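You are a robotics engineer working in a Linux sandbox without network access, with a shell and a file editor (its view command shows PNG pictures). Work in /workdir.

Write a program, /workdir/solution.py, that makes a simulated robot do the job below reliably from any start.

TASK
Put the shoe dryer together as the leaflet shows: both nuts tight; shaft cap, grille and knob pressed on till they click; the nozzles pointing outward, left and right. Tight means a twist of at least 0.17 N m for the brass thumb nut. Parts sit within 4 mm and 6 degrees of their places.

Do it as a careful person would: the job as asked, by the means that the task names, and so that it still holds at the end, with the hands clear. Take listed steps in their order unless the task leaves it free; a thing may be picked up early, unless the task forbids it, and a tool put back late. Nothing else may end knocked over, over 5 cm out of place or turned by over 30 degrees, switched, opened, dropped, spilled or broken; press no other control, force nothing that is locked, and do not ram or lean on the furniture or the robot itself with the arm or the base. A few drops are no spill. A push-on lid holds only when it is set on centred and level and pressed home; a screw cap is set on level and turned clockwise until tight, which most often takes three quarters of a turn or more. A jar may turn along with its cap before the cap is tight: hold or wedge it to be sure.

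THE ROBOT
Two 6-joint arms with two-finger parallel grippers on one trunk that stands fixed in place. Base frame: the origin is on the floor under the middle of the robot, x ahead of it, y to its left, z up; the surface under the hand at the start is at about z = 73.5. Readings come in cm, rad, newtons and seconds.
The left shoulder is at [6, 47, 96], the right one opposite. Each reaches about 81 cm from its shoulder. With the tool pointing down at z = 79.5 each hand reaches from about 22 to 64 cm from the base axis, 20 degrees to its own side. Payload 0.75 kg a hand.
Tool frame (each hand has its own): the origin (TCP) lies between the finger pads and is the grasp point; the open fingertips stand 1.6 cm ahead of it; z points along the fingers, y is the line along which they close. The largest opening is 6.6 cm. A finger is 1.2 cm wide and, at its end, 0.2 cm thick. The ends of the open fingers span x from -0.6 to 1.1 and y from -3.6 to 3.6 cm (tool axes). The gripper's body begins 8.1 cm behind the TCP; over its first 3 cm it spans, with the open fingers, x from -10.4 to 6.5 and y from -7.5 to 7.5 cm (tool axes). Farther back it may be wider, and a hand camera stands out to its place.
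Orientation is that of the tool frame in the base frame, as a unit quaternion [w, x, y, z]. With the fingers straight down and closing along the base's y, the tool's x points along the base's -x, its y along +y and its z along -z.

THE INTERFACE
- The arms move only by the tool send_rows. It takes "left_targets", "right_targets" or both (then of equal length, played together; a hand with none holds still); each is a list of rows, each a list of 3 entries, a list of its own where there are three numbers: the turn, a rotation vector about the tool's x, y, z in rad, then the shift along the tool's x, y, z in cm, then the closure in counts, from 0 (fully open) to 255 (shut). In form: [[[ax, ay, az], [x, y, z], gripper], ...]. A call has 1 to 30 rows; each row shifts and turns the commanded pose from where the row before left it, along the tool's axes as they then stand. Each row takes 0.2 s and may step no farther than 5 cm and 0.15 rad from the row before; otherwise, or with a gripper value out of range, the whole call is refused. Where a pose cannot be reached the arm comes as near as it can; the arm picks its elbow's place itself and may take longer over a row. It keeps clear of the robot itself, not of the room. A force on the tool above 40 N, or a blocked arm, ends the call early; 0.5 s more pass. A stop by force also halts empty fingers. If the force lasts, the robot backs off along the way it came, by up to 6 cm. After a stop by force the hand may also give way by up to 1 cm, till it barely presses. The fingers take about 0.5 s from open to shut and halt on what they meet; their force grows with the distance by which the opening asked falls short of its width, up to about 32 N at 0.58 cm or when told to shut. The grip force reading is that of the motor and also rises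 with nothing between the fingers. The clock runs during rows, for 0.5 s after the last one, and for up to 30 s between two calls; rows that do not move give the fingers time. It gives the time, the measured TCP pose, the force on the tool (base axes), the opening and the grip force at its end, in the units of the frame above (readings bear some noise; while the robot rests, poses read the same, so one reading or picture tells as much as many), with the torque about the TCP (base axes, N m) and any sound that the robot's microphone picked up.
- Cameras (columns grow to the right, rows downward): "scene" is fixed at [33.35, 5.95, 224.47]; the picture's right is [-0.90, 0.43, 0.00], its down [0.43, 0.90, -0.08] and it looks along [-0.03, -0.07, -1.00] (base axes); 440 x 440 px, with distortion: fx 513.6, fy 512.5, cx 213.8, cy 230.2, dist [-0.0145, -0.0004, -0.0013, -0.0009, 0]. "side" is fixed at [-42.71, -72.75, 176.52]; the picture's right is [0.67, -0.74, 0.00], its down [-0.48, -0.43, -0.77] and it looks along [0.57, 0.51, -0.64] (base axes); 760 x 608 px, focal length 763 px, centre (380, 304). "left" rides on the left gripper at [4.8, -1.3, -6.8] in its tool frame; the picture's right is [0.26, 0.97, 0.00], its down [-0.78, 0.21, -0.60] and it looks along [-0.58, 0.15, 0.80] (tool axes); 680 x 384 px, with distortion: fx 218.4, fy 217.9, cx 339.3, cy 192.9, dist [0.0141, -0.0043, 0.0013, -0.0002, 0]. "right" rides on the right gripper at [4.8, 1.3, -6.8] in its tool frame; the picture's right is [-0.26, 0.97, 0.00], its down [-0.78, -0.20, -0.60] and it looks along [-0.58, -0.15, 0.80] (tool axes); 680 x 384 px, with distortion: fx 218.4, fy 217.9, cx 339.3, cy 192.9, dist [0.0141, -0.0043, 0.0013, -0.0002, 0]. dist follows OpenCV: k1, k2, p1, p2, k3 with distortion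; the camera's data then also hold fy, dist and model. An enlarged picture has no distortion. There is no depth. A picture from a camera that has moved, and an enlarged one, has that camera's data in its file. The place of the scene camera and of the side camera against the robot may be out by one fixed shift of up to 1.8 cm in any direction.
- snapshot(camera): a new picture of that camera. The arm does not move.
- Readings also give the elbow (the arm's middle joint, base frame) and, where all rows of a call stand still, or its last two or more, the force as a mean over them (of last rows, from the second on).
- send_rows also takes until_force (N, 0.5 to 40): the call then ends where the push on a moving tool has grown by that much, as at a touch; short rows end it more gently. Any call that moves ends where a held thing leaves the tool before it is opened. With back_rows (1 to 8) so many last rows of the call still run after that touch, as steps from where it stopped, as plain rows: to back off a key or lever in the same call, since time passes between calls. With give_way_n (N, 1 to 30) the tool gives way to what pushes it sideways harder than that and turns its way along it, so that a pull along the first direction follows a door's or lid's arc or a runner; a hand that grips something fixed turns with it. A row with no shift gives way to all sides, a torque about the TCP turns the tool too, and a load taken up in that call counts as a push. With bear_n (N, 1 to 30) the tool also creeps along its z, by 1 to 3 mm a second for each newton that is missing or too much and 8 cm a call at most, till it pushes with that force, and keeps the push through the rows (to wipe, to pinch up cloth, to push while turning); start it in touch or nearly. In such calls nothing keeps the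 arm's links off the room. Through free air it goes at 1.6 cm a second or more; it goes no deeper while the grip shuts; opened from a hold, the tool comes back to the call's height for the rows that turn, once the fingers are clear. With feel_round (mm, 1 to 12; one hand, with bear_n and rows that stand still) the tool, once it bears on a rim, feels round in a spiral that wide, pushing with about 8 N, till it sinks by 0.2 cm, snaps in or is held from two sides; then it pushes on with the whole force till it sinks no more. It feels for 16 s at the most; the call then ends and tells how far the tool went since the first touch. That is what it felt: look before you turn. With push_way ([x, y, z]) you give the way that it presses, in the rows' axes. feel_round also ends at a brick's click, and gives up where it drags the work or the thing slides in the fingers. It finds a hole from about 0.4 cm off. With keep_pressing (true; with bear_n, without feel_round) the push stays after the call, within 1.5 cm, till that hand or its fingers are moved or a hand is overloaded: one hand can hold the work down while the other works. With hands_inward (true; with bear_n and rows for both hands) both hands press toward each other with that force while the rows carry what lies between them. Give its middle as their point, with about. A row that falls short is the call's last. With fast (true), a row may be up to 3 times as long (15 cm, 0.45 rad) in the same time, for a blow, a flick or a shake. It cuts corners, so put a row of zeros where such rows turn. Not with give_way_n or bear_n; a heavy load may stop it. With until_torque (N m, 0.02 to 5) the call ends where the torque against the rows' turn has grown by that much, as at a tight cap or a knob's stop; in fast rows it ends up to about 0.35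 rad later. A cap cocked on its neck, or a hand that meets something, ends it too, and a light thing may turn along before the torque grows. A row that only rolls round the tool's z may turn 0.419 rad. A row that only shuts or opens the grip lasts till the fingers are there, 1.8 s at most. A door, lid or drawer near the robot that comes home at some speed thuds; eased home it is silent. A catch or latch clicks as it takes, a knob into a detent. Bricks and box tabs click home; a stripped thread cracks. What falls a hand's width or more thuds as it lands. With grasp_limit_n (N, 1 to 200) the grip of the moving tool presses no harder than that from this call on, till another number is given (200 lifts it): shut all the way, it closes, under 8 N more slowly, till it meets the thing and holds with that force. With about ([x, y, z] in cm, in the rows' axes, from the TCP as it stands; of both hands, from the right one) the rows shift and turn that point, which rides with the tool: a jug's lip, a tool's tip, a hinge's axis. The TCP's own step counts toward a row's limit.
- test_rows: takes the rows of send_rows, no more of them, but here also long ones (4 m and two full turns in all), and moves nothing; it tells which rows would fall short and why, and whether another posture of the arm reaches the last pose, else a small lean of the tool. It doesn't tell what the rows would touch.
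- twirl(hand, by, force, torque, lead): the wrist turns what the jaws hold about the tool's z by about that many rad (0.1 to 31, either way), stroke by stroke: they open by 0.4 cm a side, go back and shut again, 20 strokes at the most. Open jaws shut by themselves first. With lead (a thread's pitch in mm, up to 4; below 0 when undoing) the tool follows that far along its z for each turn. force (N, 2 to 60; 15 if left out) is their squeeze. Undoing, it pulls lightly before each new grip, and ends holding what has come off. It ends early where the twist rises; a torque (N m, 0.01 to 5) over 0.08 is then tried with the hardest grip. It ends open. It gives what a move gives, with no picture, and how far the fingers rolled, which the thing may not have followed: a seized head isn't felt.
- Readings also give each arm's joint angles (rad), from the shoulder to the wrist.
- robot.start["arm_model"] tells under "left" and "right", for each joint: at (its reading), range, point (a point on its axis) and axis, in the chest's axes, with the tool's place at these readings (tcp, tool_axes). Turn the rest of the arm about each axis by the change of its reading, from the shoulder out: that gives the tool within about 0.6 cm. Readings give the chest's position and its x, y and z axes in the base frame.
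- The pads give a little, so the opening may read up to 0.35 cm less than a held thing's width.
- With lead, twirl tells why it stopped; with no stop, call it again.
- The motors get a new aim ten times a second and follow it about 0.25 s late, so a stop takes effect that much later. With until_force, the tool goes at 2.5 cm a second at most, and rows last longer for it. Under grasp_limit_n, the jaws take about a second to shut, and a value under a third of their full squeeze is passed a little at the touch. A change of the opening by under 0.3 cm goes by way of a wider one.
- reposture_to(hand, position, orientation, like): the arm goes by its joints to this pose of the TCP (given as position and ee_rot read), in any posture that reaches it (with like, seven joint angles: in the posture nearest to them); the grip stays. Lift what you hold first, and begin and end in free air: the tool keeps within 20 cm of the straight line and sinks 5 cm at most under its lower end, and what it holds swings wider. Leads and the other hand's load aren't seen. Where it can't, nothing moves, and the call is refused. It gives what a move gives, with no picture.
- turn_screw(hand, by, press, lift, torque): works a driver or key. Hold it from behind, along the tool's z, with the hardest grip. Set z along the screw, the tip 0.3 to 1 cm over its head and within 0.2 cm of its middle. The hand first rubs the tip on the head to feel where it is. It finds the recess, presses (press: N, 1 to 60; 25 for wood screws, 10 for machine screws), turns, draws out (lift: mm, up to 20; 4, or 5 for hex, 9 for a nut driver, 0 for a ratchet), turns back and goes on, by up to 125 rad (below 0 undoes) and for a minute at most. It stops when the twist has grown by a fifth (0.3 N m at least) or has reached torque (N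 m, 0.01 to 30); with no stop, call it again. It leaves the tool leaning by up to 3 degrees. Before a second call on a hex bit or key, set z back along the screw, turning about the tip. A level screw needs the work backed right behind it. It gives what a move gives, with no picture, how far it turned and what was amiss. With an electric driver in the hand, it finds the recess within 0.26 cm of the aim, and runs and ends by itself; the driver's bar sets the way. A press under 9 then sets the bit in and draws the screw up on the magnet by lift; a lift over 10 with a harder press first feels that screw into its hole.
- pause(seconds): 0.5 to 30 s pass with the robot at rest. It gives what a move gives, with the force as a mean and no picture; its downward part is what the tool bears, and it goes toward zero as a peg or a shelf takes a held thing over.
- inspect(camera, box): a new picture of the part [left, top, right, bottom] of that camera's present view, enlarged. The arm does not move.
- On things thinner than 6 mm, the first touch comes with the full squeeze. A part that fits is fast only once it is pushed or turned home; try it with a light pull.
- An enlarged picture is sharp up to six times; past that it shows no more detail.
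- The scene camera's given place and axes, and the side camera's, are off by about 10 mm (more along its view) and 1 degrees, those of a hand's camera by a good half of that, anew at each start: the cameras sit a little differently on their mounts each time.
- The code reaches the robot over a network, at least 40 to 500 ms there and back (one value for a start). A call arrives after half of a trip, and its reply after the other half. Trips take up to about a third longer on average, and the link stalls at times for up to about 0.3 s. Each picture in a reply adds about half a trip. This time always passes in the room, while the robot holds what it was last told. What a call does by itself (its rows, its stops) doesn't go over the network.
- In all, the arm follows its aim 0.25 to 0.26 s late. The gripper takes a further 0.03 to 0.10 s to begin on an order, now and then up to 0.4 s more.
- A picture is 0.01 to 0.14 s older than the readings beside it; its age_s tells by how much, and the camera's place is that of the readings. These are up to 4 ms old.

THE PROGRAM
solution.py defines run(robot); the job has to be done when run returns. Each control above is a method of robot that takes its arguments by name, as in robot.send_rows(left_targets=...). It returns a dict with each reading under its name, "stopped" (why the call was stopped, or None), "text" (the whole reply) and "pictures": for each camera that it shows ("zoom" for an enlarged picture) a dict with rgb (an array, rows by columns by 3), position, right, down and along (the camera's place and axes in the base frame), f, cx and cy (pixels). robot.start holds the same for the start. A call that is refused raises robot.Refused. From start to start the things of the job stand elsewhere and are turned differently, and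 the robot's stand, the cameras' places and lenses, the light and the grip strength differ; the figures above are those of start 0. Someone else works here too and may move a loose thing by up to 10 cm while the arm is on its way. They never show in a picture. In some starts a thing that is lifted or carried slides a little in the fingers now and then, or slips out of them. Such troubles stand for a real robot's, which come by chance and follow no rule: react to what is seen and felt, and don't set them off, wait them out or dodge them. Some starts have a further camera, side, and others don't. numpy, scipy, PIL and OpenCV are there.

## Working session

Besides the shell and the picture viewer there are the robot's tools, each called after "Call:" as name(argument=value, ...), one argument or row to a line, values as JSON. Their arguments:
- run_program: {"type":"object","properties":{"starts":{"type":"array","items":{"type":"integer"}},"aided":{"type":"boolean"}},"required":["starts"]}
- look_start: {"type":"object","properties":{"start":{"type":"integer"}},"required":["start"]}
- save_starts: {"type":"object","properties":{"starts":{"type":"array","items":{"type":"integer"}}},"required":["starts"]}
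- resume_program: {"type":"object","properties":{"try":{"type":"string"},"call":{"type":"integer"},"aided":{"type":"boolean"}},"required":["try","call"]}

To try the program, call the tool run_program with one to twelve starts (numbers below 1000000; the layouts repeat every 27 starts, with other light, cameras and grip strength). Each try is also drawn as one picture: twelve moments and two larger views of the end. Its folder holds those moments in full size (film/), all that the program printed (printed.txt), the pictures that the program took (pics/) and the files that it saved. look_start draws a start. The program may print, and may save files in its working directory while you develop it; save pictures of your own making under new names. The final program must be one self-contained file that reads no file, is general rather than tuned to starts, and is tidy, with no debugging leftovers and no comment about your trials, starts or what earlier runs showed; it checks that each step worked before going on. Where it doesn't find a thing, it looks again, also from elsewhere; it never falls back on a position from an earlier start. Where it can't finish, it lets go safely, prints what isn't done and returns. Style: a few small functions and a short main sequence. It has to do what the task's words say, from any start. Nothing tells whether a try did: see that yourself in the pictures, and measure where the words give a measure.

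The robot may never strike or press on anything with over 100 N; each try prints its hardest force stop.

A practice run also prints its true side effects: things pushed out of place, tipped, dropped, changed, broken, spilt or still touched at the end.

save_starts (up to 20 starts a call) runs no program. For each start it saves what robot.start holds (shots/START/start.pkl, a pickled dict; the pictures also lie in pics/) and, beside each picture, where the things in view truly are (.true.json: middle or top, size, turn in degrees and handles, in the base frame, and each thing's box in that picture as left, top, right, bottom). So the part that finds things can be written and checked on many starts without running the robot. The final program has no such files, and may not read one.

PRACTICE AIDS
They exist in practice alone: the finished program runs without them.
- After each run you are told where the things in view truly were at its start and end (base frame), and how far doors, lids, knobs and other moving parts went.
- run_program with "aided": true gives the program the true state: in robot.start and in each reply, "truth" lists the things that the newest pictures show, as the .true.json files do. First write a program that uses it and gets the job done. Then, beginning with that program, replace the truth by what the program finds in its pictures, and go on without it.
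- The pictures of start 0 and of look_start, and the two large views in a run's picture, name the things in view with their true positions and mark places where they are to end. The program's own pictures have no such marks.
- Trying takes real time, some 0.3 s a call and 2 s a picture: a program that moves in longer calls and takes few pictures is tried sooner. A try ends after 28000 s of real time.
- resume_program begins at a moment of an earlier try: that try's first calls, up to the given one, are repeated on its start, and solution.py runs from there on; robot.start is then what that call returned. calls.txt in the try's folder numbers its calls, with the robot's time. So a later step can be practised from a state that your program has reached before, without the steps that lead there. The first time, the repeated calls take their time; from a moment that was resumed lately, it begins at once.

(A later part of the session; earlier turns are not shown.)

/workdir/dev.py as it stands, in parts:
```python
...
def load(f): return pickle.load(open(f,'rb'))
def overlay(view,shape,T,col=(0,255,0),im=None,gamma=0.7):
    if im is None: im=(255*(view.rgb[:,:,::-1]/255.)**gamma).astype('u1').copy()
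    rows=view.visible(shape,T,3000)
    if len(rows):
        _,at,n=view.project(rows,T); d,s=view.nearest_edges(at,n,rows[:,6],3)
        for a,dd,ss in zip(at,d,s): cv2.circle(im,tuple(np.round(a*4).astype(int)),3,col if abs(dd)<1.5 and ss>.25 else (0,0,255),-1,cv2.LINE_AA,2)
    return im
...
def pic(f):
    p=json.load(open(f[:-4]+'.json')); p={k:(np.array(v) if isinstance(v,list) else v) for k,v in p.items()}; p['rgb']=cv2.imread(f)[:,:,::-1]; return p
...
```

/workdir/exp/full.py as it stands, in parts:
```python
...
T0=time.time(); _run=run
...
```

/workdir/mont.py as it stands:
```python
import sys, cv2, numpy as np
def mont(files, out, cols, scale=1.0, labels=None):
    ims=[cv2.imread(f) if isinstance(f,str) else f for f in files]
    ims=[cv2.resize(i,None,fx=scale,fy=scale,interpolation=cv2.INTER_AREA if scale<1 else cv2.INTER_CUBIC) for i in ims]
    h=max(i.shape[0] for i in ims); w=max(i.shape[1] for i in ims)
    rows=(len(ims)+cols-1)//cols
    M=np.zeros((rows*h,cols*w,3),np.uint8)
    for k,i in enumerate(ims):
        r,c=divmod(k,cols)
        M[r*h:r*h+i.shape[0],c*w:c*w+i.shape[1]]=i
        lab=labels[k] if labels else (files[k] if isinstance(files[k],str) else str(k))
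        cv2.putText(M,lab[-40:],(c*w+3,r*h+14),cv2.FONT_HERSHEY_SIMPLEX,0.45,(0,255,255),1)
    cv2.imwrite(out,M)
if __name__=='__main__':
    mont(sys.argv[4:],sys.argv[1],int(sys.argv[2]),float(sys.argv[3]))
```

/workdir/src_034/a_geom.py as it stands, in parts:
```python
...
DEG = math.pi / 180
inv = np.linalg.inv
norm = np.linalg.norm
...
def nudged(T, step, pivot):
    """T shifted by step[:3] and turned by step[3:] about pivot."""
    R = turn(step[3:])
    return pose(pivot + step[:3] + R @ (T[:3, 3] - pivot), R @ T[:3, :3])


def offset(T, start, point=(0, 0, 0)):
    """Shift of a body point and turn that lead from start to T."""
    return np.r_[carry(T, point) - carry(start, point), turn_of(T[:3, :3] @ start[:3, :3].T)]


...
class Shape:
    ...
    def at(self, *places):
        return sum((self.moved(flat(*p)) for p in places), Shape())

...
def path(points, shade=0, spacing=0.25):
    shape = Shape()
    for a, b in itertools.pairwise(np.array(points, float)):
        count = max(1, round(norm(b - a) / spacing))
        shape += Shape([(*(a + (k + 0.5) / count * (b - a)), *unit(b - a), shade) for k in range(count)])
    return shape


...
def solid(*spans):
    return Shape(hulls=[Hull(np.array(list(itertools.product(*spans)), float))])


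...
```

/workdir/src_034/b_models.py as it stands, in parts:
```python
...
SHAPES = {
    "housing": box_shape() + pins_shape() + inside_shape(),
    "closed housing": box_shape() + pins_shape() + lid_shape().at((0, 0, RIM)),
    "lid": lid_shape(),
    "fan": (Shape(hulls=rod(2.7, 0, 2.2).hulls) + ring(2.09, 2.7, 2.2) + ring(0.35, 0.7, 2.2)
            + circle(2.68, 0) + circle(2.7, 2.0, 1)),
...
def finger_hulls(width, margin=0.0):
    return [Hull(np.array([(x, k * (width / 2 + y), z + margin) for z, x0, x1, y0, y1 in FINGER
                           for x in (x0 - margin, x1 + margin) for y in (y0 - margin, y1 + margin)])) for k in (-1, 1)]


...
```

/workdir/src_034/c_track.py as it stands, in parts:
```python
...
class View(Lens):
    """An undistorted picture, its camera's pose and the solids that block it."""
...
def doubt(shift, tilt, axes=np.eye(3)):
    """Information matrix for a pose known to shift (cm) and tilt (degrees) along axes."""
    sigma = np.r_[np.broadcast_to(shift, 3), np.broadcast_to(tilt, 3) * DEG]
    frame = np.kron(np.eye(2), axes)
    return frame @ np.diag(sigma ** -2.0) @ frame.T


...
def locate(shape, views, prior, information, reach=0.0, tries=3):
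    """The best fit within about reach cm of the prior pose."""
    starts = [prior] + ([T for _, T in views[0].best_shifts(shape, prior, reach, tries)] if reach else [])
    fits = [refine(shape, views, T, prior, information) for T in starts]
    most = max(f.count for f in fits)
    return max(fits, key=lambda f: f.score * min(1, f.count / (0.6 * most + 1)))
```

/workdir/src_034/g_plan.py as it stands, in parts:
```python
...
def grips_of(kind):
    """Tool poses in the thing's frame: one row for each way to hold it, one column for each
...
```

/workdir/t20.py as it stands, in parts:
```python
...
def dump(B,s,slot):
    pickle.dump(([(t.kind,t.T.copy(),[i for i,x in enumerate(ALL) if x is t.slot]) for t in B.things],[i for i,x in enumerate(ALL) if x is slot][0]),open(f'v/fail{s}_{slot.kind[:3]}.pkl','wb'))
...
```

View /workdir/v/a.png

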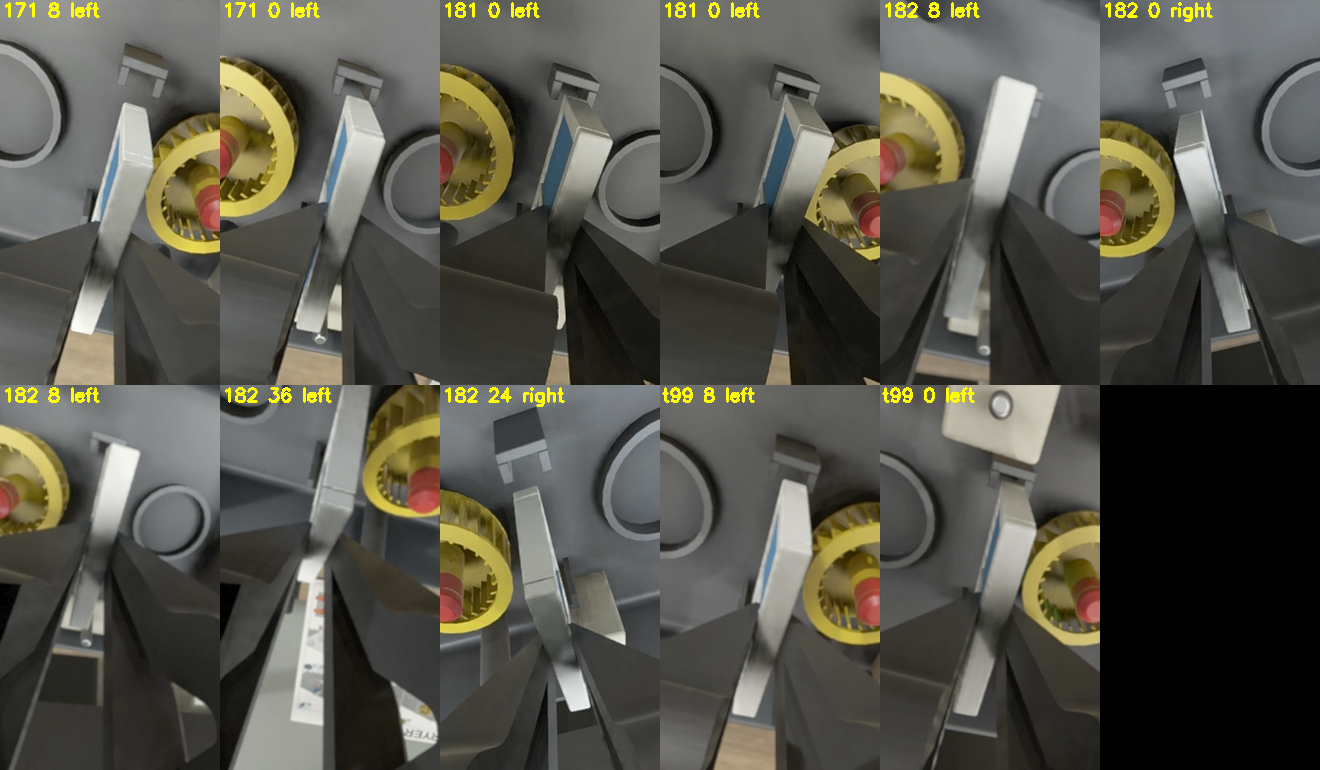

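```bash
cd /workdir && rm -f v/a.png && cat > t62.py <<'EOF'
from dev import *
data=load('v/filters.pkl')
def outline(seam=True,vert=0.4,top=0.12):
    half = (path([(-3.17, -0.39, 4.78), (3.17, -0.39, 4.78)], 1, top)
            + path([(3.18, -0.3, 4.78), (3.18, 0.3, 4.78)], 0, 0.06) + path([(3.18, -0.3, 0.02), (3.18, 0.3, 0.02)], 0, 0.04)
            + path([(3.18, -0.39, 4.7), (3.18, -0.39, 0.02)],0,vert)+path([(-3.18, -0.39, 0.02), (-3.18, -0.39, 4.7)],0,vert))
    return half.at((0, 0, 0, 0), (0, 0, 0, math.pi)) + solid((-3.2, 3.2), (-0.4, 0.4), (0, 4.8))
def view_of(x,k):
    p=pic(x['files'][k]); return View(p,x['mount'],finger_hulls(0.72+0.3,0.1))
def prior_of(x):
    G=grips_of('filter')[:,0]; lean=np.degrees(np.arccos(-G[:,2,2].clip(-1,1))); c=[inv(g) for g in G[abs(lean-x['lean'])<3.6]]
    v=view_of(x,1); return max(c,key=lambda T:locate(SHAPES['filter'],[v],T,doubt((0.4,0.15,0.3),(2,3,3)),0.6).score)
def seq(x,shape,unsure,anchor,n=3):
    T=T0=x['prior']; out=[]
    for k in range(n):
        v=view_of(x,k); f=locate(shape,[v],T0 if anchor else T,unsure,0.6 if k==0 else 0.3); T=f.T; out.append((f,v))
    return out
if __name__=='__main__':
    for x in data: x['prior']=prior_of(x)
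    pickle.dump(data,open('v/filters.pkl','wb'))
    U=doubt((0.4,0.15,0.3),(2,3,3))
    for name,shape,un,anchor in (('old',SHAPES['filter'],U,0),('old anchor',SHAPES['filter'],U,1),('outline',outline(),U,0),('outline anchor',outline(),U,1),('outline .25',outline(vert=.25),U,0)):
        rows=[]
        for x in data:
            r=seq(x,shape,un,anchor); e=np.array([offset(f.T,x['prior'])*np.r_[1,1,1,[1/DEG]*3] for f,_ in r]); rows.append(e)
            if name in('old','outline'): print(x['d'][-3:],round(x['lean']*np.sign(inv(x['prior'])[2,0])),[round(float(f.score),2) for f,_ in r],e.mean(0),np.ptp(e,axis=0))
        rows=np.array(rows); print('==',name,'rms of mean',np.sqrt((rows.mean(1)**2).mean(0)),'scatter',np.sqrt(rows.var(1).mean(0)))
EOF
python t62.py
```

```text
103 -37 [0.53, 0.59, 0.62] [-0.03 -0.03  0.29 -0.14 -0.47 -0.19] [0.09 0.03 0.15 0.59 0.64 0.46]
103 -30 [0.52, 0.61, 0.62] [ 0.24 -0.03  0.33 -0.15 -0.18 -0.2 ] [0.36 0.03 0.11 1.   1.19 0.89]
163 30 [0.57, 0.6, 0.55] [ 0.02  0.01 -0.2  -0.23 -0.73 -0.55] [0.02 0.03 0.04 0.47 0.3  0.31]
163 0 [0.66, 0.59, 0.63] [ 0.06  0.08 -0.06 -1.01 -0.6   0.14] [0.01 0.02 0.01 0.3  0.14 0.11]
163 30 [0.54, 0.6, 0.58] [ 0.09  0.04 -0.13 -0.22 -0.54 -1.11] [0.06 0.01 0.29 0.46 0.62 0.6 ]
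165 0 [0.53, 0.57, 0.57] [ 0.01  0.01 -0.11 -0.24 -0.13 -0.17] [0.02 0.01 0.02 0.15 0.4  0.58]
165 -30 [0.58, 0.54, 0.56] [-0.57  0.05  0.59 -0.37 -4.33  0.25] [0.21 0.02 0.27 0.44 1.25 0.45]
165 0 [0.55, 0.57, 0.57] [ 0.08 -0.03 -0.03  0.25 -0.04 -0.19] [0.02 0.04 0.02 0.2  0.36 0.54]
166 30 [0.46, 0.61, 0.65] [-0.03 -0.02  0.11  0.03  1.85 -0.4 ] [0.12 0.05 0.53 0.75 3.26 0.59]
166 22 [0.59, 0.58, 0.54] [ 0.07  0.01 -0.08 -0.71  0.8  -0.03] [0.03 0.03 0.25 0.88 0.11 0.35]
170 -30 [0.67, 0.62, 0.55] [ 0.04 -0.01 -0.12 -0.57 -0.54  0.41] [0.21 0.04 0.09 0.53 1.85 0.45]
170 0 [0.63, 0.58, 0.58] [ 0.07  0.01  0.02 -0.58 -0.04 -0.13] [0.01 0.03 0.02 0.37 0.33 0.15]
171 -8 [0.51, 0.54, 0.52] [-0.26 -0.01  0.3  -0.35 -0.68  0.27] [0.01 0.03 0.02 0.35 0.14 0.12]
171 0 [0.57, 0.58, 0.58] [-0.26 -0.1  -0.04  0.39 -0.9   0.96] [0.01 0.03 0.03 0.3  0.11 0.18]
173 -37 [0.57, 0.49, 0.52] [-0.07  0.03  0.31 -0.9  -0.86  0.28] [0.15 0.04 0.21 0.89 0.65 0.4 ]
173 0 [0.57, 0.6, 0.63] [-0.1   0.01  0.11  0.56 -2.61 -0.1 ] [0.27 0.   0.19 0.33 2.53 0.59]
173 -37 [0.56, 0.5, 0.51] [-0.12  0.    0.28 -0.5  -0.85  0.37] [0.14 0.03 0.13 0.6  0.23 0.31]
181 0 [0.69, 0.69, 0.7] [-0.12 -0.01  0.01 -0.39 -0.3   0.18] [0.01 0.03 0.04 0.18 0.1  0.22]
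181 0 [0.7, 0.71, 0.71] [-0.09  0.01 -0.11 -0.56 -0.51  0.03] [0.01 0.04 0.11 0.16 0.25 0.26]
182 8 [0.4, 0.51, 0.51] [-0.05  0.08 -0.24 -1.66 -0.49 -0.42] [0.1  0.16 0.56 0.91 1.5  1.42]
182 0 [0.56, 0.53, 0.52] [-0.28  0.04 -0.14  0.61 -2.79 -0.38] [0.03 0.01 0.15 0.22 0.49 0.15]
182 -8 [0.38, 0.44, 0.43] [-0.67  0.03 -0.26 -1.13 -0.62 -1.04] [0.03 0.1  0.26 0.2  0.3  2.19]
182 -37 [0.55, 0.48, 0.5] [ 0.21 -0.04 -0.05 -0.37  0.11 -0.11] [0.22 0.07 0.32 0.14 0.52 0.08]
182 -24 [0.59, 0.55, 0.55] [ 0.03  0.01  0.12  1.14 -3.05  0.28] [0.05 0.02 0.06 0.19 0.29 0.11]
186 -37 [0.58, 0.53, 0.54] [-0.01 -0.08 -0.08  0.47 -0.48 -0.02] [0.16 0.02 0.09 0.22 2.21 1.13]
186 0 [0.49, 0.54, 0.55] [-0.05  0.02 -0.07 -0.82 -0.22  0.06] [0.01 0.04 0.01 0.05 0.06 1.03]
188 -37 [0.57, 0.65, 0.65] [ 0.16  0.02  0.19 -1.22 -0.19 -0.19] [0.01 0.05 0.04 0.3  0.39 0.42]
188 -44 [0.63, 0.65, 0.67] [-0.07 -0.01  0.19 -0.87 -0.48 -0.08] [0.04 0.03 0.03 0.08 0.2  0.39]
188 -14 [0.58, 0.64, 0.64] [ 0.29 -0.03  0.06 -0.1   0.22 -0.05] [0.01 0.03 0.04 0.56 0.11 0.21]
t99 -8 [0.52, 0.48, 0.49] [-0.19 -0.06  0.25  0.08 -0.23  0.52] [0.02 0.01 0.   0.23 0.4  0.63]
t99 0 [0.51, 0.5, 0.5] [-0.12 -0.01  0.06 -0.17 -0.76  0.32] [0.01 0.02 0.06 0.87 0.07 1.12]
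== old rms of mean [0.21 0.04 0.2  0.67 1.31 0.41] scatter [0.05 0.02 0.08 0.21 0.46 0.31]
== old anchor rms of mean [0.17 0.04 0.17 0.58 1.04 0.38] scatter [0.05 0.02 0.1  0.25 0.6  0.31]
103 -37 [0.63, 0.76, 0.79] [-0.03  0.01  0.3  -0.58 -0.18 -0.04] [0.09 0.07 0.14 0.68 0.38 0.19]
103 -30 [0.68, 0.77, 0.75] [ 0.24  0.    0.32 -0.87  0.4  -0.3 ] [0.36 0.08 0.1  0.85 0.78 1.3 ]
163 30 [0.62, 0.66, 0.61] [ 0.03  0.1  -0.13 -1.09 -0.41 -1.01] [0.01 0.11 0.06 0.77 0.19 1.18]
163 0 [0.63, 0.52, 0.62] [ 0.06  0.1  -0.05 -1.41 -0.6  -0.07] [0.01 0.01 0.02 0.24 0.13 0.29]
163 30 [0.59, 0.63, 0.63] [ 0.16  0.06  0.07 -0.6   1.16 -1.1 ] [0.14 0.06 0.04 0.18 2.41 1.25]
165 0 [0.5, 0.64, 0.65] [ 0.01 -0.02 -0.09 -0.08 -0.13  0.23] [0.03 0.03 0.03 0.25 0.38 1.09]
165 -30 [0.72, 0.66, 0.67] [-0.51  0.06  0.43 -0.05 -3.47  0.1 ] [0.34 0.08 0.44 0.17 2.67 1.03]
165 0 [0.49, 0.65, 0.63] [ 0.08 -0.06 -0.01  0.44 -0.04  0.19] [0.03 0.03 0.05 0.11 0.34 1.09]
166 30 [0.51, 0.69, 0.72] [ 0.01  0.12 -0.07 -2.51  0.74 -0.9 ] [0.19 0.12 0.46 0.74 0.44 0.54]
166 22 [0.56, 0.63, 0.61] [ 0.11  0.06  0.01 -1.23  1.57 -0.31] [0.06 0.1  0.05 0.6  0.83 1.5 ]
170 -30 [0.71, 0.68, 0.66] [ 0.02  0.03 -0.08 -0.89 -0.21  0.83] [0.14 0.07 0.07 0.49 1.24 1.  ]
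170 0 [0.57, 0.62, 0.67] [ 0.08  0.02 -0.08 -1.36 -0.13 -0.49] [0.02 0.05 0.22 0.17 0.21 0.19]
171 -8 [0.58, 0.69, 0.67] [-0.22 -0.03 -0.04 -0.9  -0.53  0.04] [0.   0.03 0.02 0.41 0.14 0.22]
171 0 [0.55, 0.59, 0.58] [-0.26 -0.13 -0.04  0.48 -0.91  1.48] [0.01 0.01 0.03 0.17 0.1  0.28]
173 -37 [0.72, 0.57, 0.58] [-0.07  0.03  0.3  -0.99 -0.37  0.27] [0.12 0.02 0.18 0.27 0.77 0.4 ]
173 0 [0.69, 0.61, 0.69] [ 0.12  0.05 -0.03  0.32 -0.59  0.27] [0.07 0.08 0.05 0.95 0.69 0.26]
173 -37 [0.76, 0.59, 0.57] [-0.14  0.    0.31 -0.49 -0.67  0.27] [0.1  0.05 0.14 0.15 0.71 0.61]
181 0 [0.6, 0.65, 0.69] [-0.08 -0.01 -0.38 -1.87 -0.68 -0.02] [0.03 0.09 0.31 0.13 0.23 1.07]
181 0 [0.62, 0.65, 0.66] [-0.06  0.04 -0.41 -2.17 -0.83 -0.43] [0.03 0.1  0.29 0.19 0.3  0.75]
182 8 [0.48, 0.63, 0.61] [ 0.24 -0.02 -0.17 -0.31  3.03  0.16] [0.02 0.04 0.04 1.26 0.12 0.23]
182 0 [0.72, 0.7, 0.68] [-0.24  0.04  0.19  0.25 -1.31 -0.12] [0.39 0.18 0.29 1.71 2.99 0.58]
182 -8 [0.4, 0.45, 0.4] [-0.67  0.01 -0.29 -0.81 -1.59 -0.9 ] [0.03 0.12 0.17 1.22 0.57 1.21]
182 -37 [0.72, 0.55, 0.64] [ 0.13 -0.04  0.05 -0.25  0.17  0.03] [0.15 0.04 0.24 0.16 0.81 0.15]
182 -24 [0.69, 0.65, 0.67] [-0.24 -0.06  0.37  1.44 -1.65 -0.15] [0.01 0.   0.02 0.1  0.32 0.15]
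186 -37 [0.74, 0.59, 0.61] [-0.   -0.06  0.03  0.48  0.72 -0.35] [0.02 0.09 0.03 0.79 0.22 0.93]
186 0 [0.64, 0.56, 0.58] [-0.05  0.08 -0.06 -1.38 -0.23 -0.67] [0.01 0.03 0.01 0.47 0.05 0.45]
188 -37 [0.65, 0.79, 0.82] [ 0.07  0.04  0.32 -1.21 -0.39  0.05] [0.05 0.08 0.07 0.42 0.17 0.69]
188 -44 [0.73, 0.77, 0.83] [-0.14  0.01  0.33 -0.77 -0.73  0.1 ] [0.06 0.05 0.06 0.16 0.25 0.46]
188 -14 [0.63, 0.74, 0.74] [ 0.32 -0.04  0.03 -0.23  0.48 -0.22] [0.12 0.06 0.17 0.2  1.05 0.89]
t99 -8 [0.55, 0.6, 0.65] [-0.02 -0.07  0.09  0.01  1.23 -0.21] [0.48 0.15 0.45 0.92 2.99 1.09]
t99 0 [0.56, 0.64, 0.64] [-0.13 -0.01  0.06 -0.27 -0.78  0.36] [0.01 0.06 0.04 0.58 0.07 1.13]
== outline rms of mean [0.21 0.06 0.21 1.03 1.14 0.53] scatter [0.07 0.03 0.08 0.28 0.48 0.36]
== outline anchor rms of mean [0.17 0.05 0.17 0.75 0.8  0.45] scatter [0.08 0.04 0.11 0.42 0.62 0.41]
== outline .25 rms of mean [0.21 0.06 0.22 1.12 1.44 0.55] scatter [0.08 0.04 0.1  0.28 0.66 0.4 ]
```

```bash
cd /workdir && sed -n 407,520p runs/034_start182/log.txt | grep -v "^     \[o" | cut -c1-120
```

```text
      0 [0.24 0.  ] 1.02 [ 0.5 -1.3  1.2] [0.29 2.18 0.63] [0. 0.]
      1 [ 0.14 -0.17] 0.55 [-1.6 -3.3  2. ] [0.63 1.49 0.62] [0. 0.]
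      2 [ 0.15 -0.17] 0.52 [-2.1 -5.   2.6] [0.75 1.37 0.62] [0. 0.]
      3 [ 0.14 -0.09] 0.5 [ 0.3 -2.8  3. ] [0.41 0.92 0.76] [0. 0.]
      4 [ 0.16 -0.05] 0.48 [-2.  -6.7  6.2] [0.53 0.8  0.76] [0. 0.]
      5 [ 0.15 -0.03] 0.47 [ 2.6 -1.9  7.7] [0.41 0.81 0.77] [0. 0.]
      6 [ 0.15 -0.02] 0.47 [ 1.4 -3.8  6.8] [0.41 0.81 0.77] [0. 0.]
      7 [ 0.15 -0.01] 0.46 [ 3.2 -1.3  9.2] [0.41 0.81 0.77] [-0.04  0.  ]
      8 [0.17 0.03] 0.45 [5.  1.8 8. ] [0.29 0.92 0.66] [-0.04  0.  ]
      9 [0.19 0.05] 0.43 [8.3 2.6 9.6] [0.18 0.92 0.66] [-0.04  0.  ]
  housing 0.68 573 [-0.02  0.   -0.02] [0.18 0.31 0.04]
  hold 0.59 216 0.7 [-0.63  0.08 -0.86  0.49 -9.02 -1.45]
  seat 0.72 528 [-0.02 -0.01 -0.04] load off [-0.66 -0.17  6.17  0.14  8.79  0.43]
  hold 0.58 207 0.7 [-0.02  0.01 -0.13 -0.   -0.72 -0.1 ]
  seat 0.73 491 [-0.05 -0.01 -0.04] load off [0.07 0.4  4.64 0.91 0.32 0.22]
      0 [0.07 0.4 ] 1.84 [3.3 5.  4.4] [-0.91 -0.32 -0.22] [-0.04  0.  ]
      1 [0.16 0.4 ] 1.81 [3.6 6.1 5. ] [-1.47  0.48 -0.4 ] [-0.04  0.  ]
      2 [0.25 0.31] 1.73 [4.2 6.  7.2] [-1.58  0.71 -0.41] [-0.04  0.  ]
      3 [0.28 0.17] 1.73 [5.6 7.7 8. ] [-1.59  1.17 -0.09] [-0.04  0.  ]
      4 [ 0.12 -0.07] 1.72 [3.1 4.3 3.7] [-1.03  0.81  0.06] [-0.04  0.  ]
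      5 [ 0.1  -0.06] 1.7 [3.2 3.6 7.1] [-1.14  0.81 -0.06] [-0.04  0.  ]
      6 [ 0.1  -0.05] 1.69 [3.4 2.2 8.2] [-1.15  0.93  0.16] [-0.04  0.  ]
      7 [-0.13 -0.08] 1.68 [-0.5 -2.7  5.7] [-0.69  0.8   0.07] [-0.04  0.  ]
      8 [-0.16 -0.06] 1.67 [ 0.4 -3.2  8.5] [-0.69  0.8  -0.04] [-0.04  0.  ]
      9 [-0.1  -0.04] 1.62 [ 0.  -5.2 10.4] [-0.69  0.91 -0.05] [-0.04  0.  ]
      10 [-0.07 -0.01] 1.58 [-1.9 -5.9  9.5] [-0.68  0.91 -0.16] [-0.04  0.  ]
      11 [0.01 0.02] 1.49 [-2.1 -6.2  9.1] [-0.69  0.69 -0.04] [-0.04  0.  ]
      12 [0.   0.03] 1.48 [-0.2 -2.7  9. ] [-0.69  0.57 -0.03] [-0.04  0.  ]
      13 [0.   0.03] 1.47 [ 1.1 -1.5  9.1] [-0.69  0.57 -0.03] [-0.04  0.  ]
      14 [0.   0.04] 1.47 [ 1.7 -1.6  8.6] [-0.69  0.57 -0.03] [-0.04  0.  ]
      15 [0.01 0.01] 1.45 [-0.1 -4.8  8.5] [-0.69  0.57  0.08] [-0.04  0.  ]
      16 [0.   0.02] 1.45 [-0.1 -2.4  9.1] [-0.69  0.57  0.08] [-0.04  0.  ]
      17 [0.01 0.02] 1.44 [ 0.1 -2.5  8.9] [-0.59  0.68  0.2 ] [-0.04  0.  ]
      18 [0.01 0.02] 1.44 [ 0.7 -2.5  9.1] [-0.59  0.68  0.2 ] [-0.04  0.  ]
      19 [0.02 0.04] 1.43 [ 3.4 -0.7 10. ] [-0.59  0.68  0.2 ] [-0.04  0.  ]
      20 [0.03 0.04] 1.41 [ 3.8 -0.2  9.4] [-0.59  0.68  0.2 ] [-0.04  0.  ]
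      21 [0.07 0.04] 1.37 [ 5.1  1.1 10. ] [-0.69  0.91  0.07] [-0.04  0.  ]
      22 [0.07 0.03] 1.35 [ 3.8 -0.5 10. ] [-0.69  0.91  0.07] [-0.04  0.  ]
      23 [0.05 0.02] 1.34 [4.4 1.4 9.9] [-0.68  0.8  -0.16] [-0.04  0.  ]
      24 [ 0.05 -0.03] 1.29 [ 6.6  4.1 12.2] [-0.69  0.8  -0.04] [-0.04  0.  ]
  housing 0.68 571 [-0.03  0.01 -0.03] [ 0.27  0.53 -0.02]
  hold 0.53 244 0.7 [ 0.48 -0.04  0.56 -0.87  4.73  1.91]
  seat 0.71 511 [-0.02 -0.03 -0.1 ] load off [ 0.58 -0.34  4.54 -1.15 -5.11 -2.1 ]
  hold 0.48 246 0.7 [ 0.01 -0.03  0.01  0.31  0.13 -0.05]
  seat 0.72 505 [-0.03 -0.01 -0.04] load off [ 0.62 -0.21  4.05  0.61 -0.95 -0.06]
      0 [ 0.62 -0.21] 1.25 [-0.5 -4.3 -0.2] [-0.61  0.95  0.06] [-0.04  0.  ]
      1 [ 0.61 -0.2 ] 1.24 [ 3.5 -1.4  1.7] [-0.6   0.84 -0.06] [-0.04  0.  ]
      2 [ 0.59 -0.12] 1.22 [ 6.7 -1.1  1. ] [-0.73  1.07  0.28] [-0.04  0.  ]
      3 [ 0.46 -0.12] 1.15 [8.9 2.3 1.5] [-0.62  1.07  0.51] [-0.04  0.  ]
      4 [ 0.17 -0.12] 0.83 [9.  2.4 2.2] [-0.51  0.95  0.62] [-0.04  0.  ]
      5 [ 0.07 -0.06] 0.73 [9.5 0.4 3.1] [-0.63  1.06  0.49] [-0.04  0.  ]
      6 [-0.07  0.03] 0.69 [10.   0.8  2.5] [-0.75  1.06  0.38] [-0.04  0.  ]
      7 [-0.24  0.06] 0.59 [ 4.  -4.9  2. ] [-0.75  0.6   0.62] [-0.04  0.  ]
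      8 [-0.24  0.06] 0.56 [ 4.  -5.7  1.8] [-0.75  0.6   0.62] [-0.04  0.  ]
      9 [-0.25  0.06] 0.52 [ 4.4 -2.7  2.5] [-0.75  0.49  0.62] [-0.04  0.  ]
      10 [-0.23  0.07] 0.51 [ 2.5 -6.1  5.2] [-0.75  0.37  0.4 ] [-0.04  0.  ]
      11 [-0.22  0.14] 0.48 [ 0.2 -7.5  7.7] [-0.86  0.26  0.06] [-0.08  0.  ]
      12 [-0.22  0.18] 0.46 [ 0.3 -7.   7.9] [-0.74  0.03  0.06] [-0.04  0.  ]
      13 [-0.21  0.2 ] 0.46 [ 0.1 -5.2  6.3] [-0.63  0.03  0.07] [-0.04  0.  ]
      14 [-0.21  0.2 ] 0.46 [-0.3 -5.6  6.3] [-0.62  0.03 -0.05] [-0.04  0.  ]
  travel right [37.5  -3.72 84.18] risk 1.3 39
  housing 0.63 549 [-0.69 -0.    0.02] [-0.11 -0.09 -1.84]
  hold 0.37 242 0.7 [ 0.05  0.04  0.03 -0.54  0.76  0.13]
  seat 0.67 498 [0.   0.01 0.03] load off [0.43 0.36 5.72 0.95 1.07 2.24]
  hold 0.48 242 0.7 [ 0.07 -0.   -0.05  0.19  0.56 -0.13]
  seat 0.66 380 [-0.01  0.04 -0.  ] load off [-0.16 -0.05  3.53 -0.18  0.76 -0.1 ]
      0 [-0.16 -0.05] 0.73 [1.1 1.  1.7] [ 0.18 -0.76  0.1 ] [-0.04  0.  ]
      1 [-0.19 -0.09] 0.52 [ 0.5 -0.4  1.4] [ 0.29 -0.77  0.09] [-0.04  0.  ]
      2 [-0.19 -0.09] 0.5 [-3.7 -5.3  5.8] [ 0.29 -0.77  0.09] [-0.04  0.  ]
      3 [-0.18 -0.02] 0.5 [-6.3 -8.1  5.7] [ 0.4  -0.77  0.21] [-0.04  0.  ]
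      4 [-0.14  0.04] 0.5 [-7.3 -7.2  8. ] [ 0.29 -0.77  0.21] [-0.04  0.  ]
      5 [-0.13  0.06] 0.51 [-4.6 -4.5  7.7] [ 0.29 -0.77  0.21] [-0.04 -0.04]
      6 [-0.12  0.08] 0.51 [-5.8 -4.1  6.5] [ 0.29 -0.77  0.1 ] [-0.04 -0.04]
      7 [-0.1   0.09] 0.51 [-5.1 -4.1  8.1] [ 0.29 -0.77  0.1 ] [-0.04 -0.04]
      8 [-0.15  0.19] 0.35 [-3.4  0.  12.2] [ 0.06 -0.42 -0.03] [-0.04 -0.08]
      9 [-0.31  0.15] 0.14 [-4.8  2.4 11.6] [ 0.06 -0.42 -0.15] [-0.04 -0.08]
  hold 0.4 257 0.7 [ 0.12 -0.05 -0.31  0.54 -0.58 -0.15]
   lower [-0.   -0.    3.25] [-4.8  2.4 11.6]
   press 6 3.24 [-3.1 -2.3  7.1] [-0.33  0.83  0.2  -0.09 -0.13 -0.16]
   press 8 3.27 [1.4 2.7 4.2] [-0.22  0.95  0.68  0.02  0.16 -0.14]
   press 10 3.26 [-2.4 -1.3  6.6] [-0.2   1.29  0.71  0.04 -0.25 -0.13]
   press 12 3.17 [2.1 3.3 7.4] [-0.15  1.71  1.06  0.19  0.03  0.05]
  hold 0.43 161 0.69 [ 0.06 -0.03 -0.1   0.76  0.19  0.83]
   in 3.27 [0.01 0.03 1.  ]
  housing 0.64 571 [ 0.02 -0.01 -0.01] [-0.04 -0.16 -0.13]
  hold 0.33 243 0.69 [-0.07  0.1   0.02 -1.17 -0.64 -0.04]
  seat 0.68 554 [ 0.01  0.01 -0.04] load off [-0.62  0.1   5.74 -0.42  0.16 -0.18]
  hold 0.4 235 0.69 [ 0.04 -0.   -0.02  0.42  0.37 -1.49]
  seat 0.66 384 [-0.03  0.05 -0.01] load off [-0.28 -0.12  3.55 -0.6   0.94  1.33]
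      0 [-0.28 -0.12] 0.75 [-1.5 -0.2  2. ] [ 0.6  -0.94 -1.33] [-0.04 -0.08]
      1 [-0.27 -0.08] 0.64 [-4.4 -4.2  3.1] [ 0.59 -0.94 -1.1 ] [-0.04 -0.08]
      2 [-0.24 -0.02] 0.63 [-5.3 -4.3  6.9] [ 0.48 -0.94 -1.1 ] [-0.04 -0.08]
```

```bash
cd /workdir && rm -f v/a.png && python - <<'EOF'
import cv2,numpy as np
ims=[cv2.resize(cv2.imread('runs/034_start182/o/%03d.jpg'%n)[20:380,240:440],None,fx=1.5,fy=1.5,interpolation=cv2.INTER_CUBIC) for n in (93,98,103,108,115,190,197,202,207,212)]
cv2.imwrite('v/a.png',np.vstack([np.hstack(ims[:5]),np.hstack(ims[5:])]))
EOF
```

```text
(no output)
```

View /workdir/v/a.png

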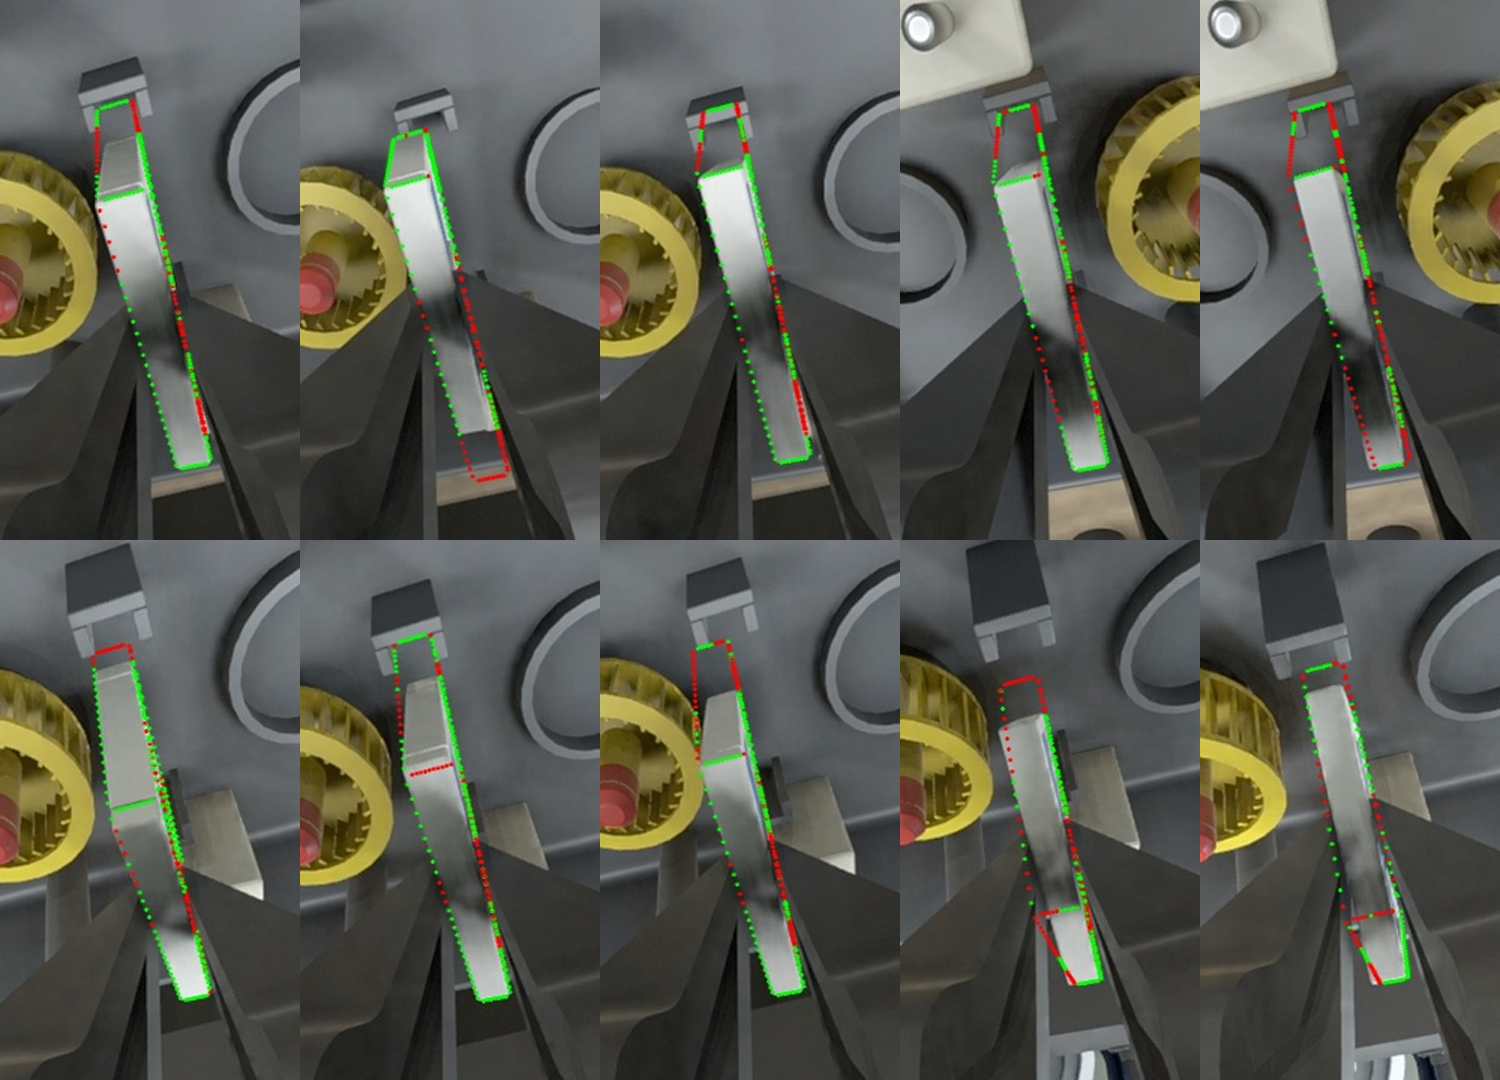

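```bash
cd /workdir && rm -f v/a.png && cat > t63.py <<'EOF'
from t62 import *
def mixed(win=0.45,vert=0.16,top=0.2,end=0.05,sh=1):
    window = (path([(2.8, -0.38, 0.4), (2.8, -0.38, 4.38)], -1, win/2) + path([(0.2, -0.38, 4.38), (0.2, -0.38, 0.4)], -1, win/2)
              + path([(0.2, -0.27, 0.4), (2.8, -0.27, 0.4)], -1, win))
    half = (window.at((0, 0, 0), (-3, 0, 0)) + path([(-3.17, -0.385, 4.77), (3.17, -0.385, 4.77)], 1, top)
            + path([(3.18, -0.3, 4.78), (3.18, 0.3, 4.78)], P('topsh',0), end) + path([(3.18, -0.3, 0.02), (3.18, 0.3, 0.02)], sh, end*.7)
            + path([(3.18, -0.385, 4.7), (3.18, -0.385, 0.02)],sh,vert)+path([(3.18, 0.385, 0.02), (3.18, 0.385, 4.7)],sh,vert)
            + path([(3.18, -0.38, 0.02), (-3.18, -0.38, 0.02)],0,win))
    half += solid((2.8, 3.2), (-0.4, 0.4), (0, 4.8))
    return (half.at((0, 0, 0, 0), (0, 0, 0, math.pi)) + solid((-3.2, 3.2), (-0.28, 0.28), (0, 4.8))
            + solid((-3.2, 3.2), (-0.4, 0.4), (4.38, 4.8)))
def check(shape,view,before,reach,margin=0.05):
    fit = locate(shape, [view], before, doubt((0.3, 0.1, 0.2), (1.5, 2, 1.5)), reach)
    turned = [nudged(before, np.r_[0, 0, 0, 0, a * DEG,0], np.array([.38,0,1.])) for a in (0,-5,5,-10,10,-16,16,-23,23,-30,30)]
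    slid = [locate(shape, [view], T, doubt((.4, 0.1, .4), (1.5,4,1.5)), 0, 1) for T in turned]
    val=lambda f: f.score*min(1, f.count / (0.8 * fit.count + 1))-0.25*norm(offset(f.T,before)[3:])
    best=max(slid,key=val)
    return (best if val(best)>val(fit)+margin else fit), val(best)-val(fit), offset(best.T,fit.T)[4]/DEG
if __name__=='__main__':
  shape=mixed(*map(float,sys.argv[1:])); ims=[]
  for i,x in enumerate(data):
    T=x['prior']; out=[]
    for k in range(len(x['files'])):
        v=view_of(x,k); f,gain,alt=check(shape,v,T,0.3); T=f.T; e=offset(T,x['prior']); out.append('%.2f/%.0f'%(f.score,e[4]/DEG)+('(%+.2f %.0f)'%(gain,alt) if gain>0.01 and abs(alt)>2 else ''))
        if k==2: e2=e*np.r_[1,1,1,[1/DEG]*3]
        if len(x['files'])>6 and k%2==0: im=overlay(v,shape,T)[:,250:430].copy(); cv2.putText(im,'%d %.2f %.0f'%(x['os'][k],f.score,e[4]/DEG),(2,16),0,.6,(0,255,255),2); ims.append(im)
    print(x['d'][-3:],round(x['lean']*np.sign(inv(x['prior'])[2,0])),e2,' '.join(out))
  while len(ims)%11: ims.append(ims[0]*0)
  cv2.imwrite('v/a.png',np.vstack([np.hstack(ims[i:i+11]) for i in range(0,len(ims),11)])[:1536])
EOF
time python t63.py
```

```text
103 -37 [ 0.02 -0.03  0.22 -0.48 -0.11 -0.44] 0.56/0 0.53/-0 0.54/-0 0.55/-0 0.46/-0
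103 -30 [ 0.44 -0.03  0.41 -0.72  0.62 -0.85] 0.54/1 0.56/0 0.52/1 0.58/0 0.47/1
163 30 [ 0.12  0.14 -0.14 -1.79  1.24 -1.2 ] 0.51/1 0.54/1 0.50/1 0.48/1(+0.02 -3) 0.44/0
163 0 [ 0.06  0.07 -0.06 -0.97 -0.6   0.05] 0.61/-1 0.53/-1 0.59/-1 0.57/-1 0.43/-2
163 30 [ 0.16  0.13  0.04 -1.62  1.07 -1.18] 0.49/0 0.51/1 0.50/1(+0.01 -2) 0.47/0(+0.02 -3) 0.42/1
165 0 [ 0.02  0.01 -0.1  -0.19  0.02 -0.31] 0.40/-0 0.54/-0 0.57/0 0.53/-0 0.49/1
165 -30 [-0.67  0.07  0.2   0.28 -5.76 -0.53] 0.52/-2 0.48/-2 0.57/-6 0.56/-3 0.50/-2
165 0 [ 0.08 -0.02 -0.03  0.23  0.07 -0.36] 0.42/-0 0.57/0 0.55/0 0.51/-0 0.47/-0
166 30 [-0.19  0.11  0.36 -1.51  0.07 -0.13] 0.40/-0 0.56/-0 0.55/0 0.52/0 0.46/0(+0.02 -3)
166 22 [ 0.04  0.02  0.02 -0.17  0.58 -0.24] 0.39/-0(+0.05 15) 0.44/0 0.41/1 0.42/1 0.52/14(+0.08 12)
170 -30 [-0.06 -0.02 -0.05 -0.2  -0.73  0.59] 0.58/0 0.60/0 0.52/-1 0.62/0 0.42/1
170 0 [ 0.07 -0.01  0.03 -0.36  0.13 -0.18] 0.56/-0 0.53/0 0.54/0 0.58/-0 0.49/-0
171 -8 [-0.23 -0.04 -0.03 -0.64 -0.68  0.33] 0.49/-0 0.55/-1 0.52/-1 0.50/-0 0.42/-2
171 0 [-0.26 -0.06 -0.04  0.54 -0.83 -0.01] 0.46/-1 0.49/-1 0.48/-1 0.42/-2 0.44/-1
173 -37 [-0.11  0.03  0.36 -0.77 -0.59  0.32] 0.53/0 0.49/-1 0.49/-1 0.50/0 0.42/-0
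173 0 [-0.19  0.01  0.18  0.2  -3.45 -0.2 ] 0.55/-3 0.54/-3 0.54/-3 0.52/-4 0.46/-3
173 -37 [-0.18  0.01  0.35 -0.39 -0.9   0.37] 0.56/-0 0.49/-1 0.49/-1 0.50/-0 0.42/-0
181 0 [-0.13 -0.01  0.03 -0.24 -0.31  0.2 ] 0.41/-0 0.55/-0 0.52/-0 0.45/-2 0.48/-1
181 0 [-0.1   0.   -0.09 -0.35 -0.52 -0.03] 0.36/-0 0.58/-1 0.57/-1 0.59/-1 0.48/-1
182 8 [ 0.23  0.15 -0.18 -2.05  2.98 -0.07] 0.43/-0(+0.05 3) 0.48/-0(+0.02 3) 0.48/3(+0.05 3) 0.50/2 0.38/0 0.35/0(+0.04 12) 0.34/0(+0.04 10) 0.46/1 0.40/1 0.47/1 0.47/1 0.45/5 0.48/8 0.33/9(+0.02 -2) 0.66/9 0.55/9 0.45/5
182 0 [-0.38  0.04  0.31  0.02 -2.37 -0.55] 0.52/-1 0.50/-2 0.47/-2(+0.01 -2) 0.52/-3 0.47/-3 0.53/-16(+0.13 -17) 0.50/-16 0.43/-16(+0.04 4) 0.43/-16 0.58/-16 0.59/-15 0.60/-15 0.62/-15 0.61/-15
182 -8 [ -0.71   0.13  -0.49  -2.14 -10.89  -0.11] 0.50/-11(+0.12 -11) 0.50/-11 0.47/-11 0.46/-10(+0.02 2) 0.53/-10(+0.02 3) 0.54/-9 0.52/-9 0.53/-9 0.54/-9 0.51/-9 0.45/-9 0.48/-10
182 -37 [ 0.28 -0.06 -0.18 -0.43  0.94 -0.1 ] 0.53/0 0.48/1 0.51/1 0.46/-2(+0.03 -9) 0.47/-3 0.52/-3 0.47/-4 0.50/-5(+0.03 2) 0.60/-5 0.48/-4
182 -24 [-0.31  0.04 -0.38  2.03 -8.57 -0.48] 0.55/0 0.52/0(+0.03 -9) 0.63/-9(+0.06 -9) 0.60/-12 0.55/-19(+0.06 -5) 0.56/-20 0.65/-20 0.59/-18 0.59/-23 0.34/-23 0.36/-24 0.45/-31(+0.08 -9) 0.55/-36 0.60/-36 0.52/-36 0.56/-36 0.58/-36
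186 -37 [ 0.11 -0.06 -0.12  0.13  1.13 -0.34] 0.52/1 0.49/1 0.46/1 0.53/1 0.26/1
186 0 [-0.05  0.02 -0.07 -0.49 -0.17 -0.33] 0.49/-0 0.42/-0 0.45/-0 0.42/-1 0.45/-0
188 -37 [ 0.14  0.01  0.21 -1.14 -0.19 -0.29] 0.55/-0 0.65/-0 0.64/-0 0.53/-12(+0.09 -12) 0.61/-13 0.71/-14
188 -44 [-0.06 -0.02  0.21 -0.89 -0.48 -0.42] 0.51/-0 0.59/-0 0.57/-0 0.59/-1 0.44/-0
188 -14 [ 0.28 -0.04  0.08  0.07  0.17  0.06] 0.52/0 0.65/0 0.64/0 0.71/0 0.53/-0(+0.03 2)
t99 -8 [-0.13 -0.09 -0.25 -0.34 -0.43  0.74] 0.47/-1 0.55/-0 0.56/-0 0.55/-4 0.55/-4 0.50/-13(+0.11 -7) 0.48/-12 0.50/-12 0.53/-21(+0.09 -8) 0.57/-21 0.56/-21 0.57/-21 0.57/-21 0.50/-21 0.51/-21 0.57/-20 0.59/-20
t99 0 [-0.12 -0.01  0.05  0.14 -0.74  0.03] 0.48/-1 0.49/-1 0.49/-1 0.51/-1 0.41/-2
real	0m25.204s
user	0m24.791s
sys	0m0.386s
```

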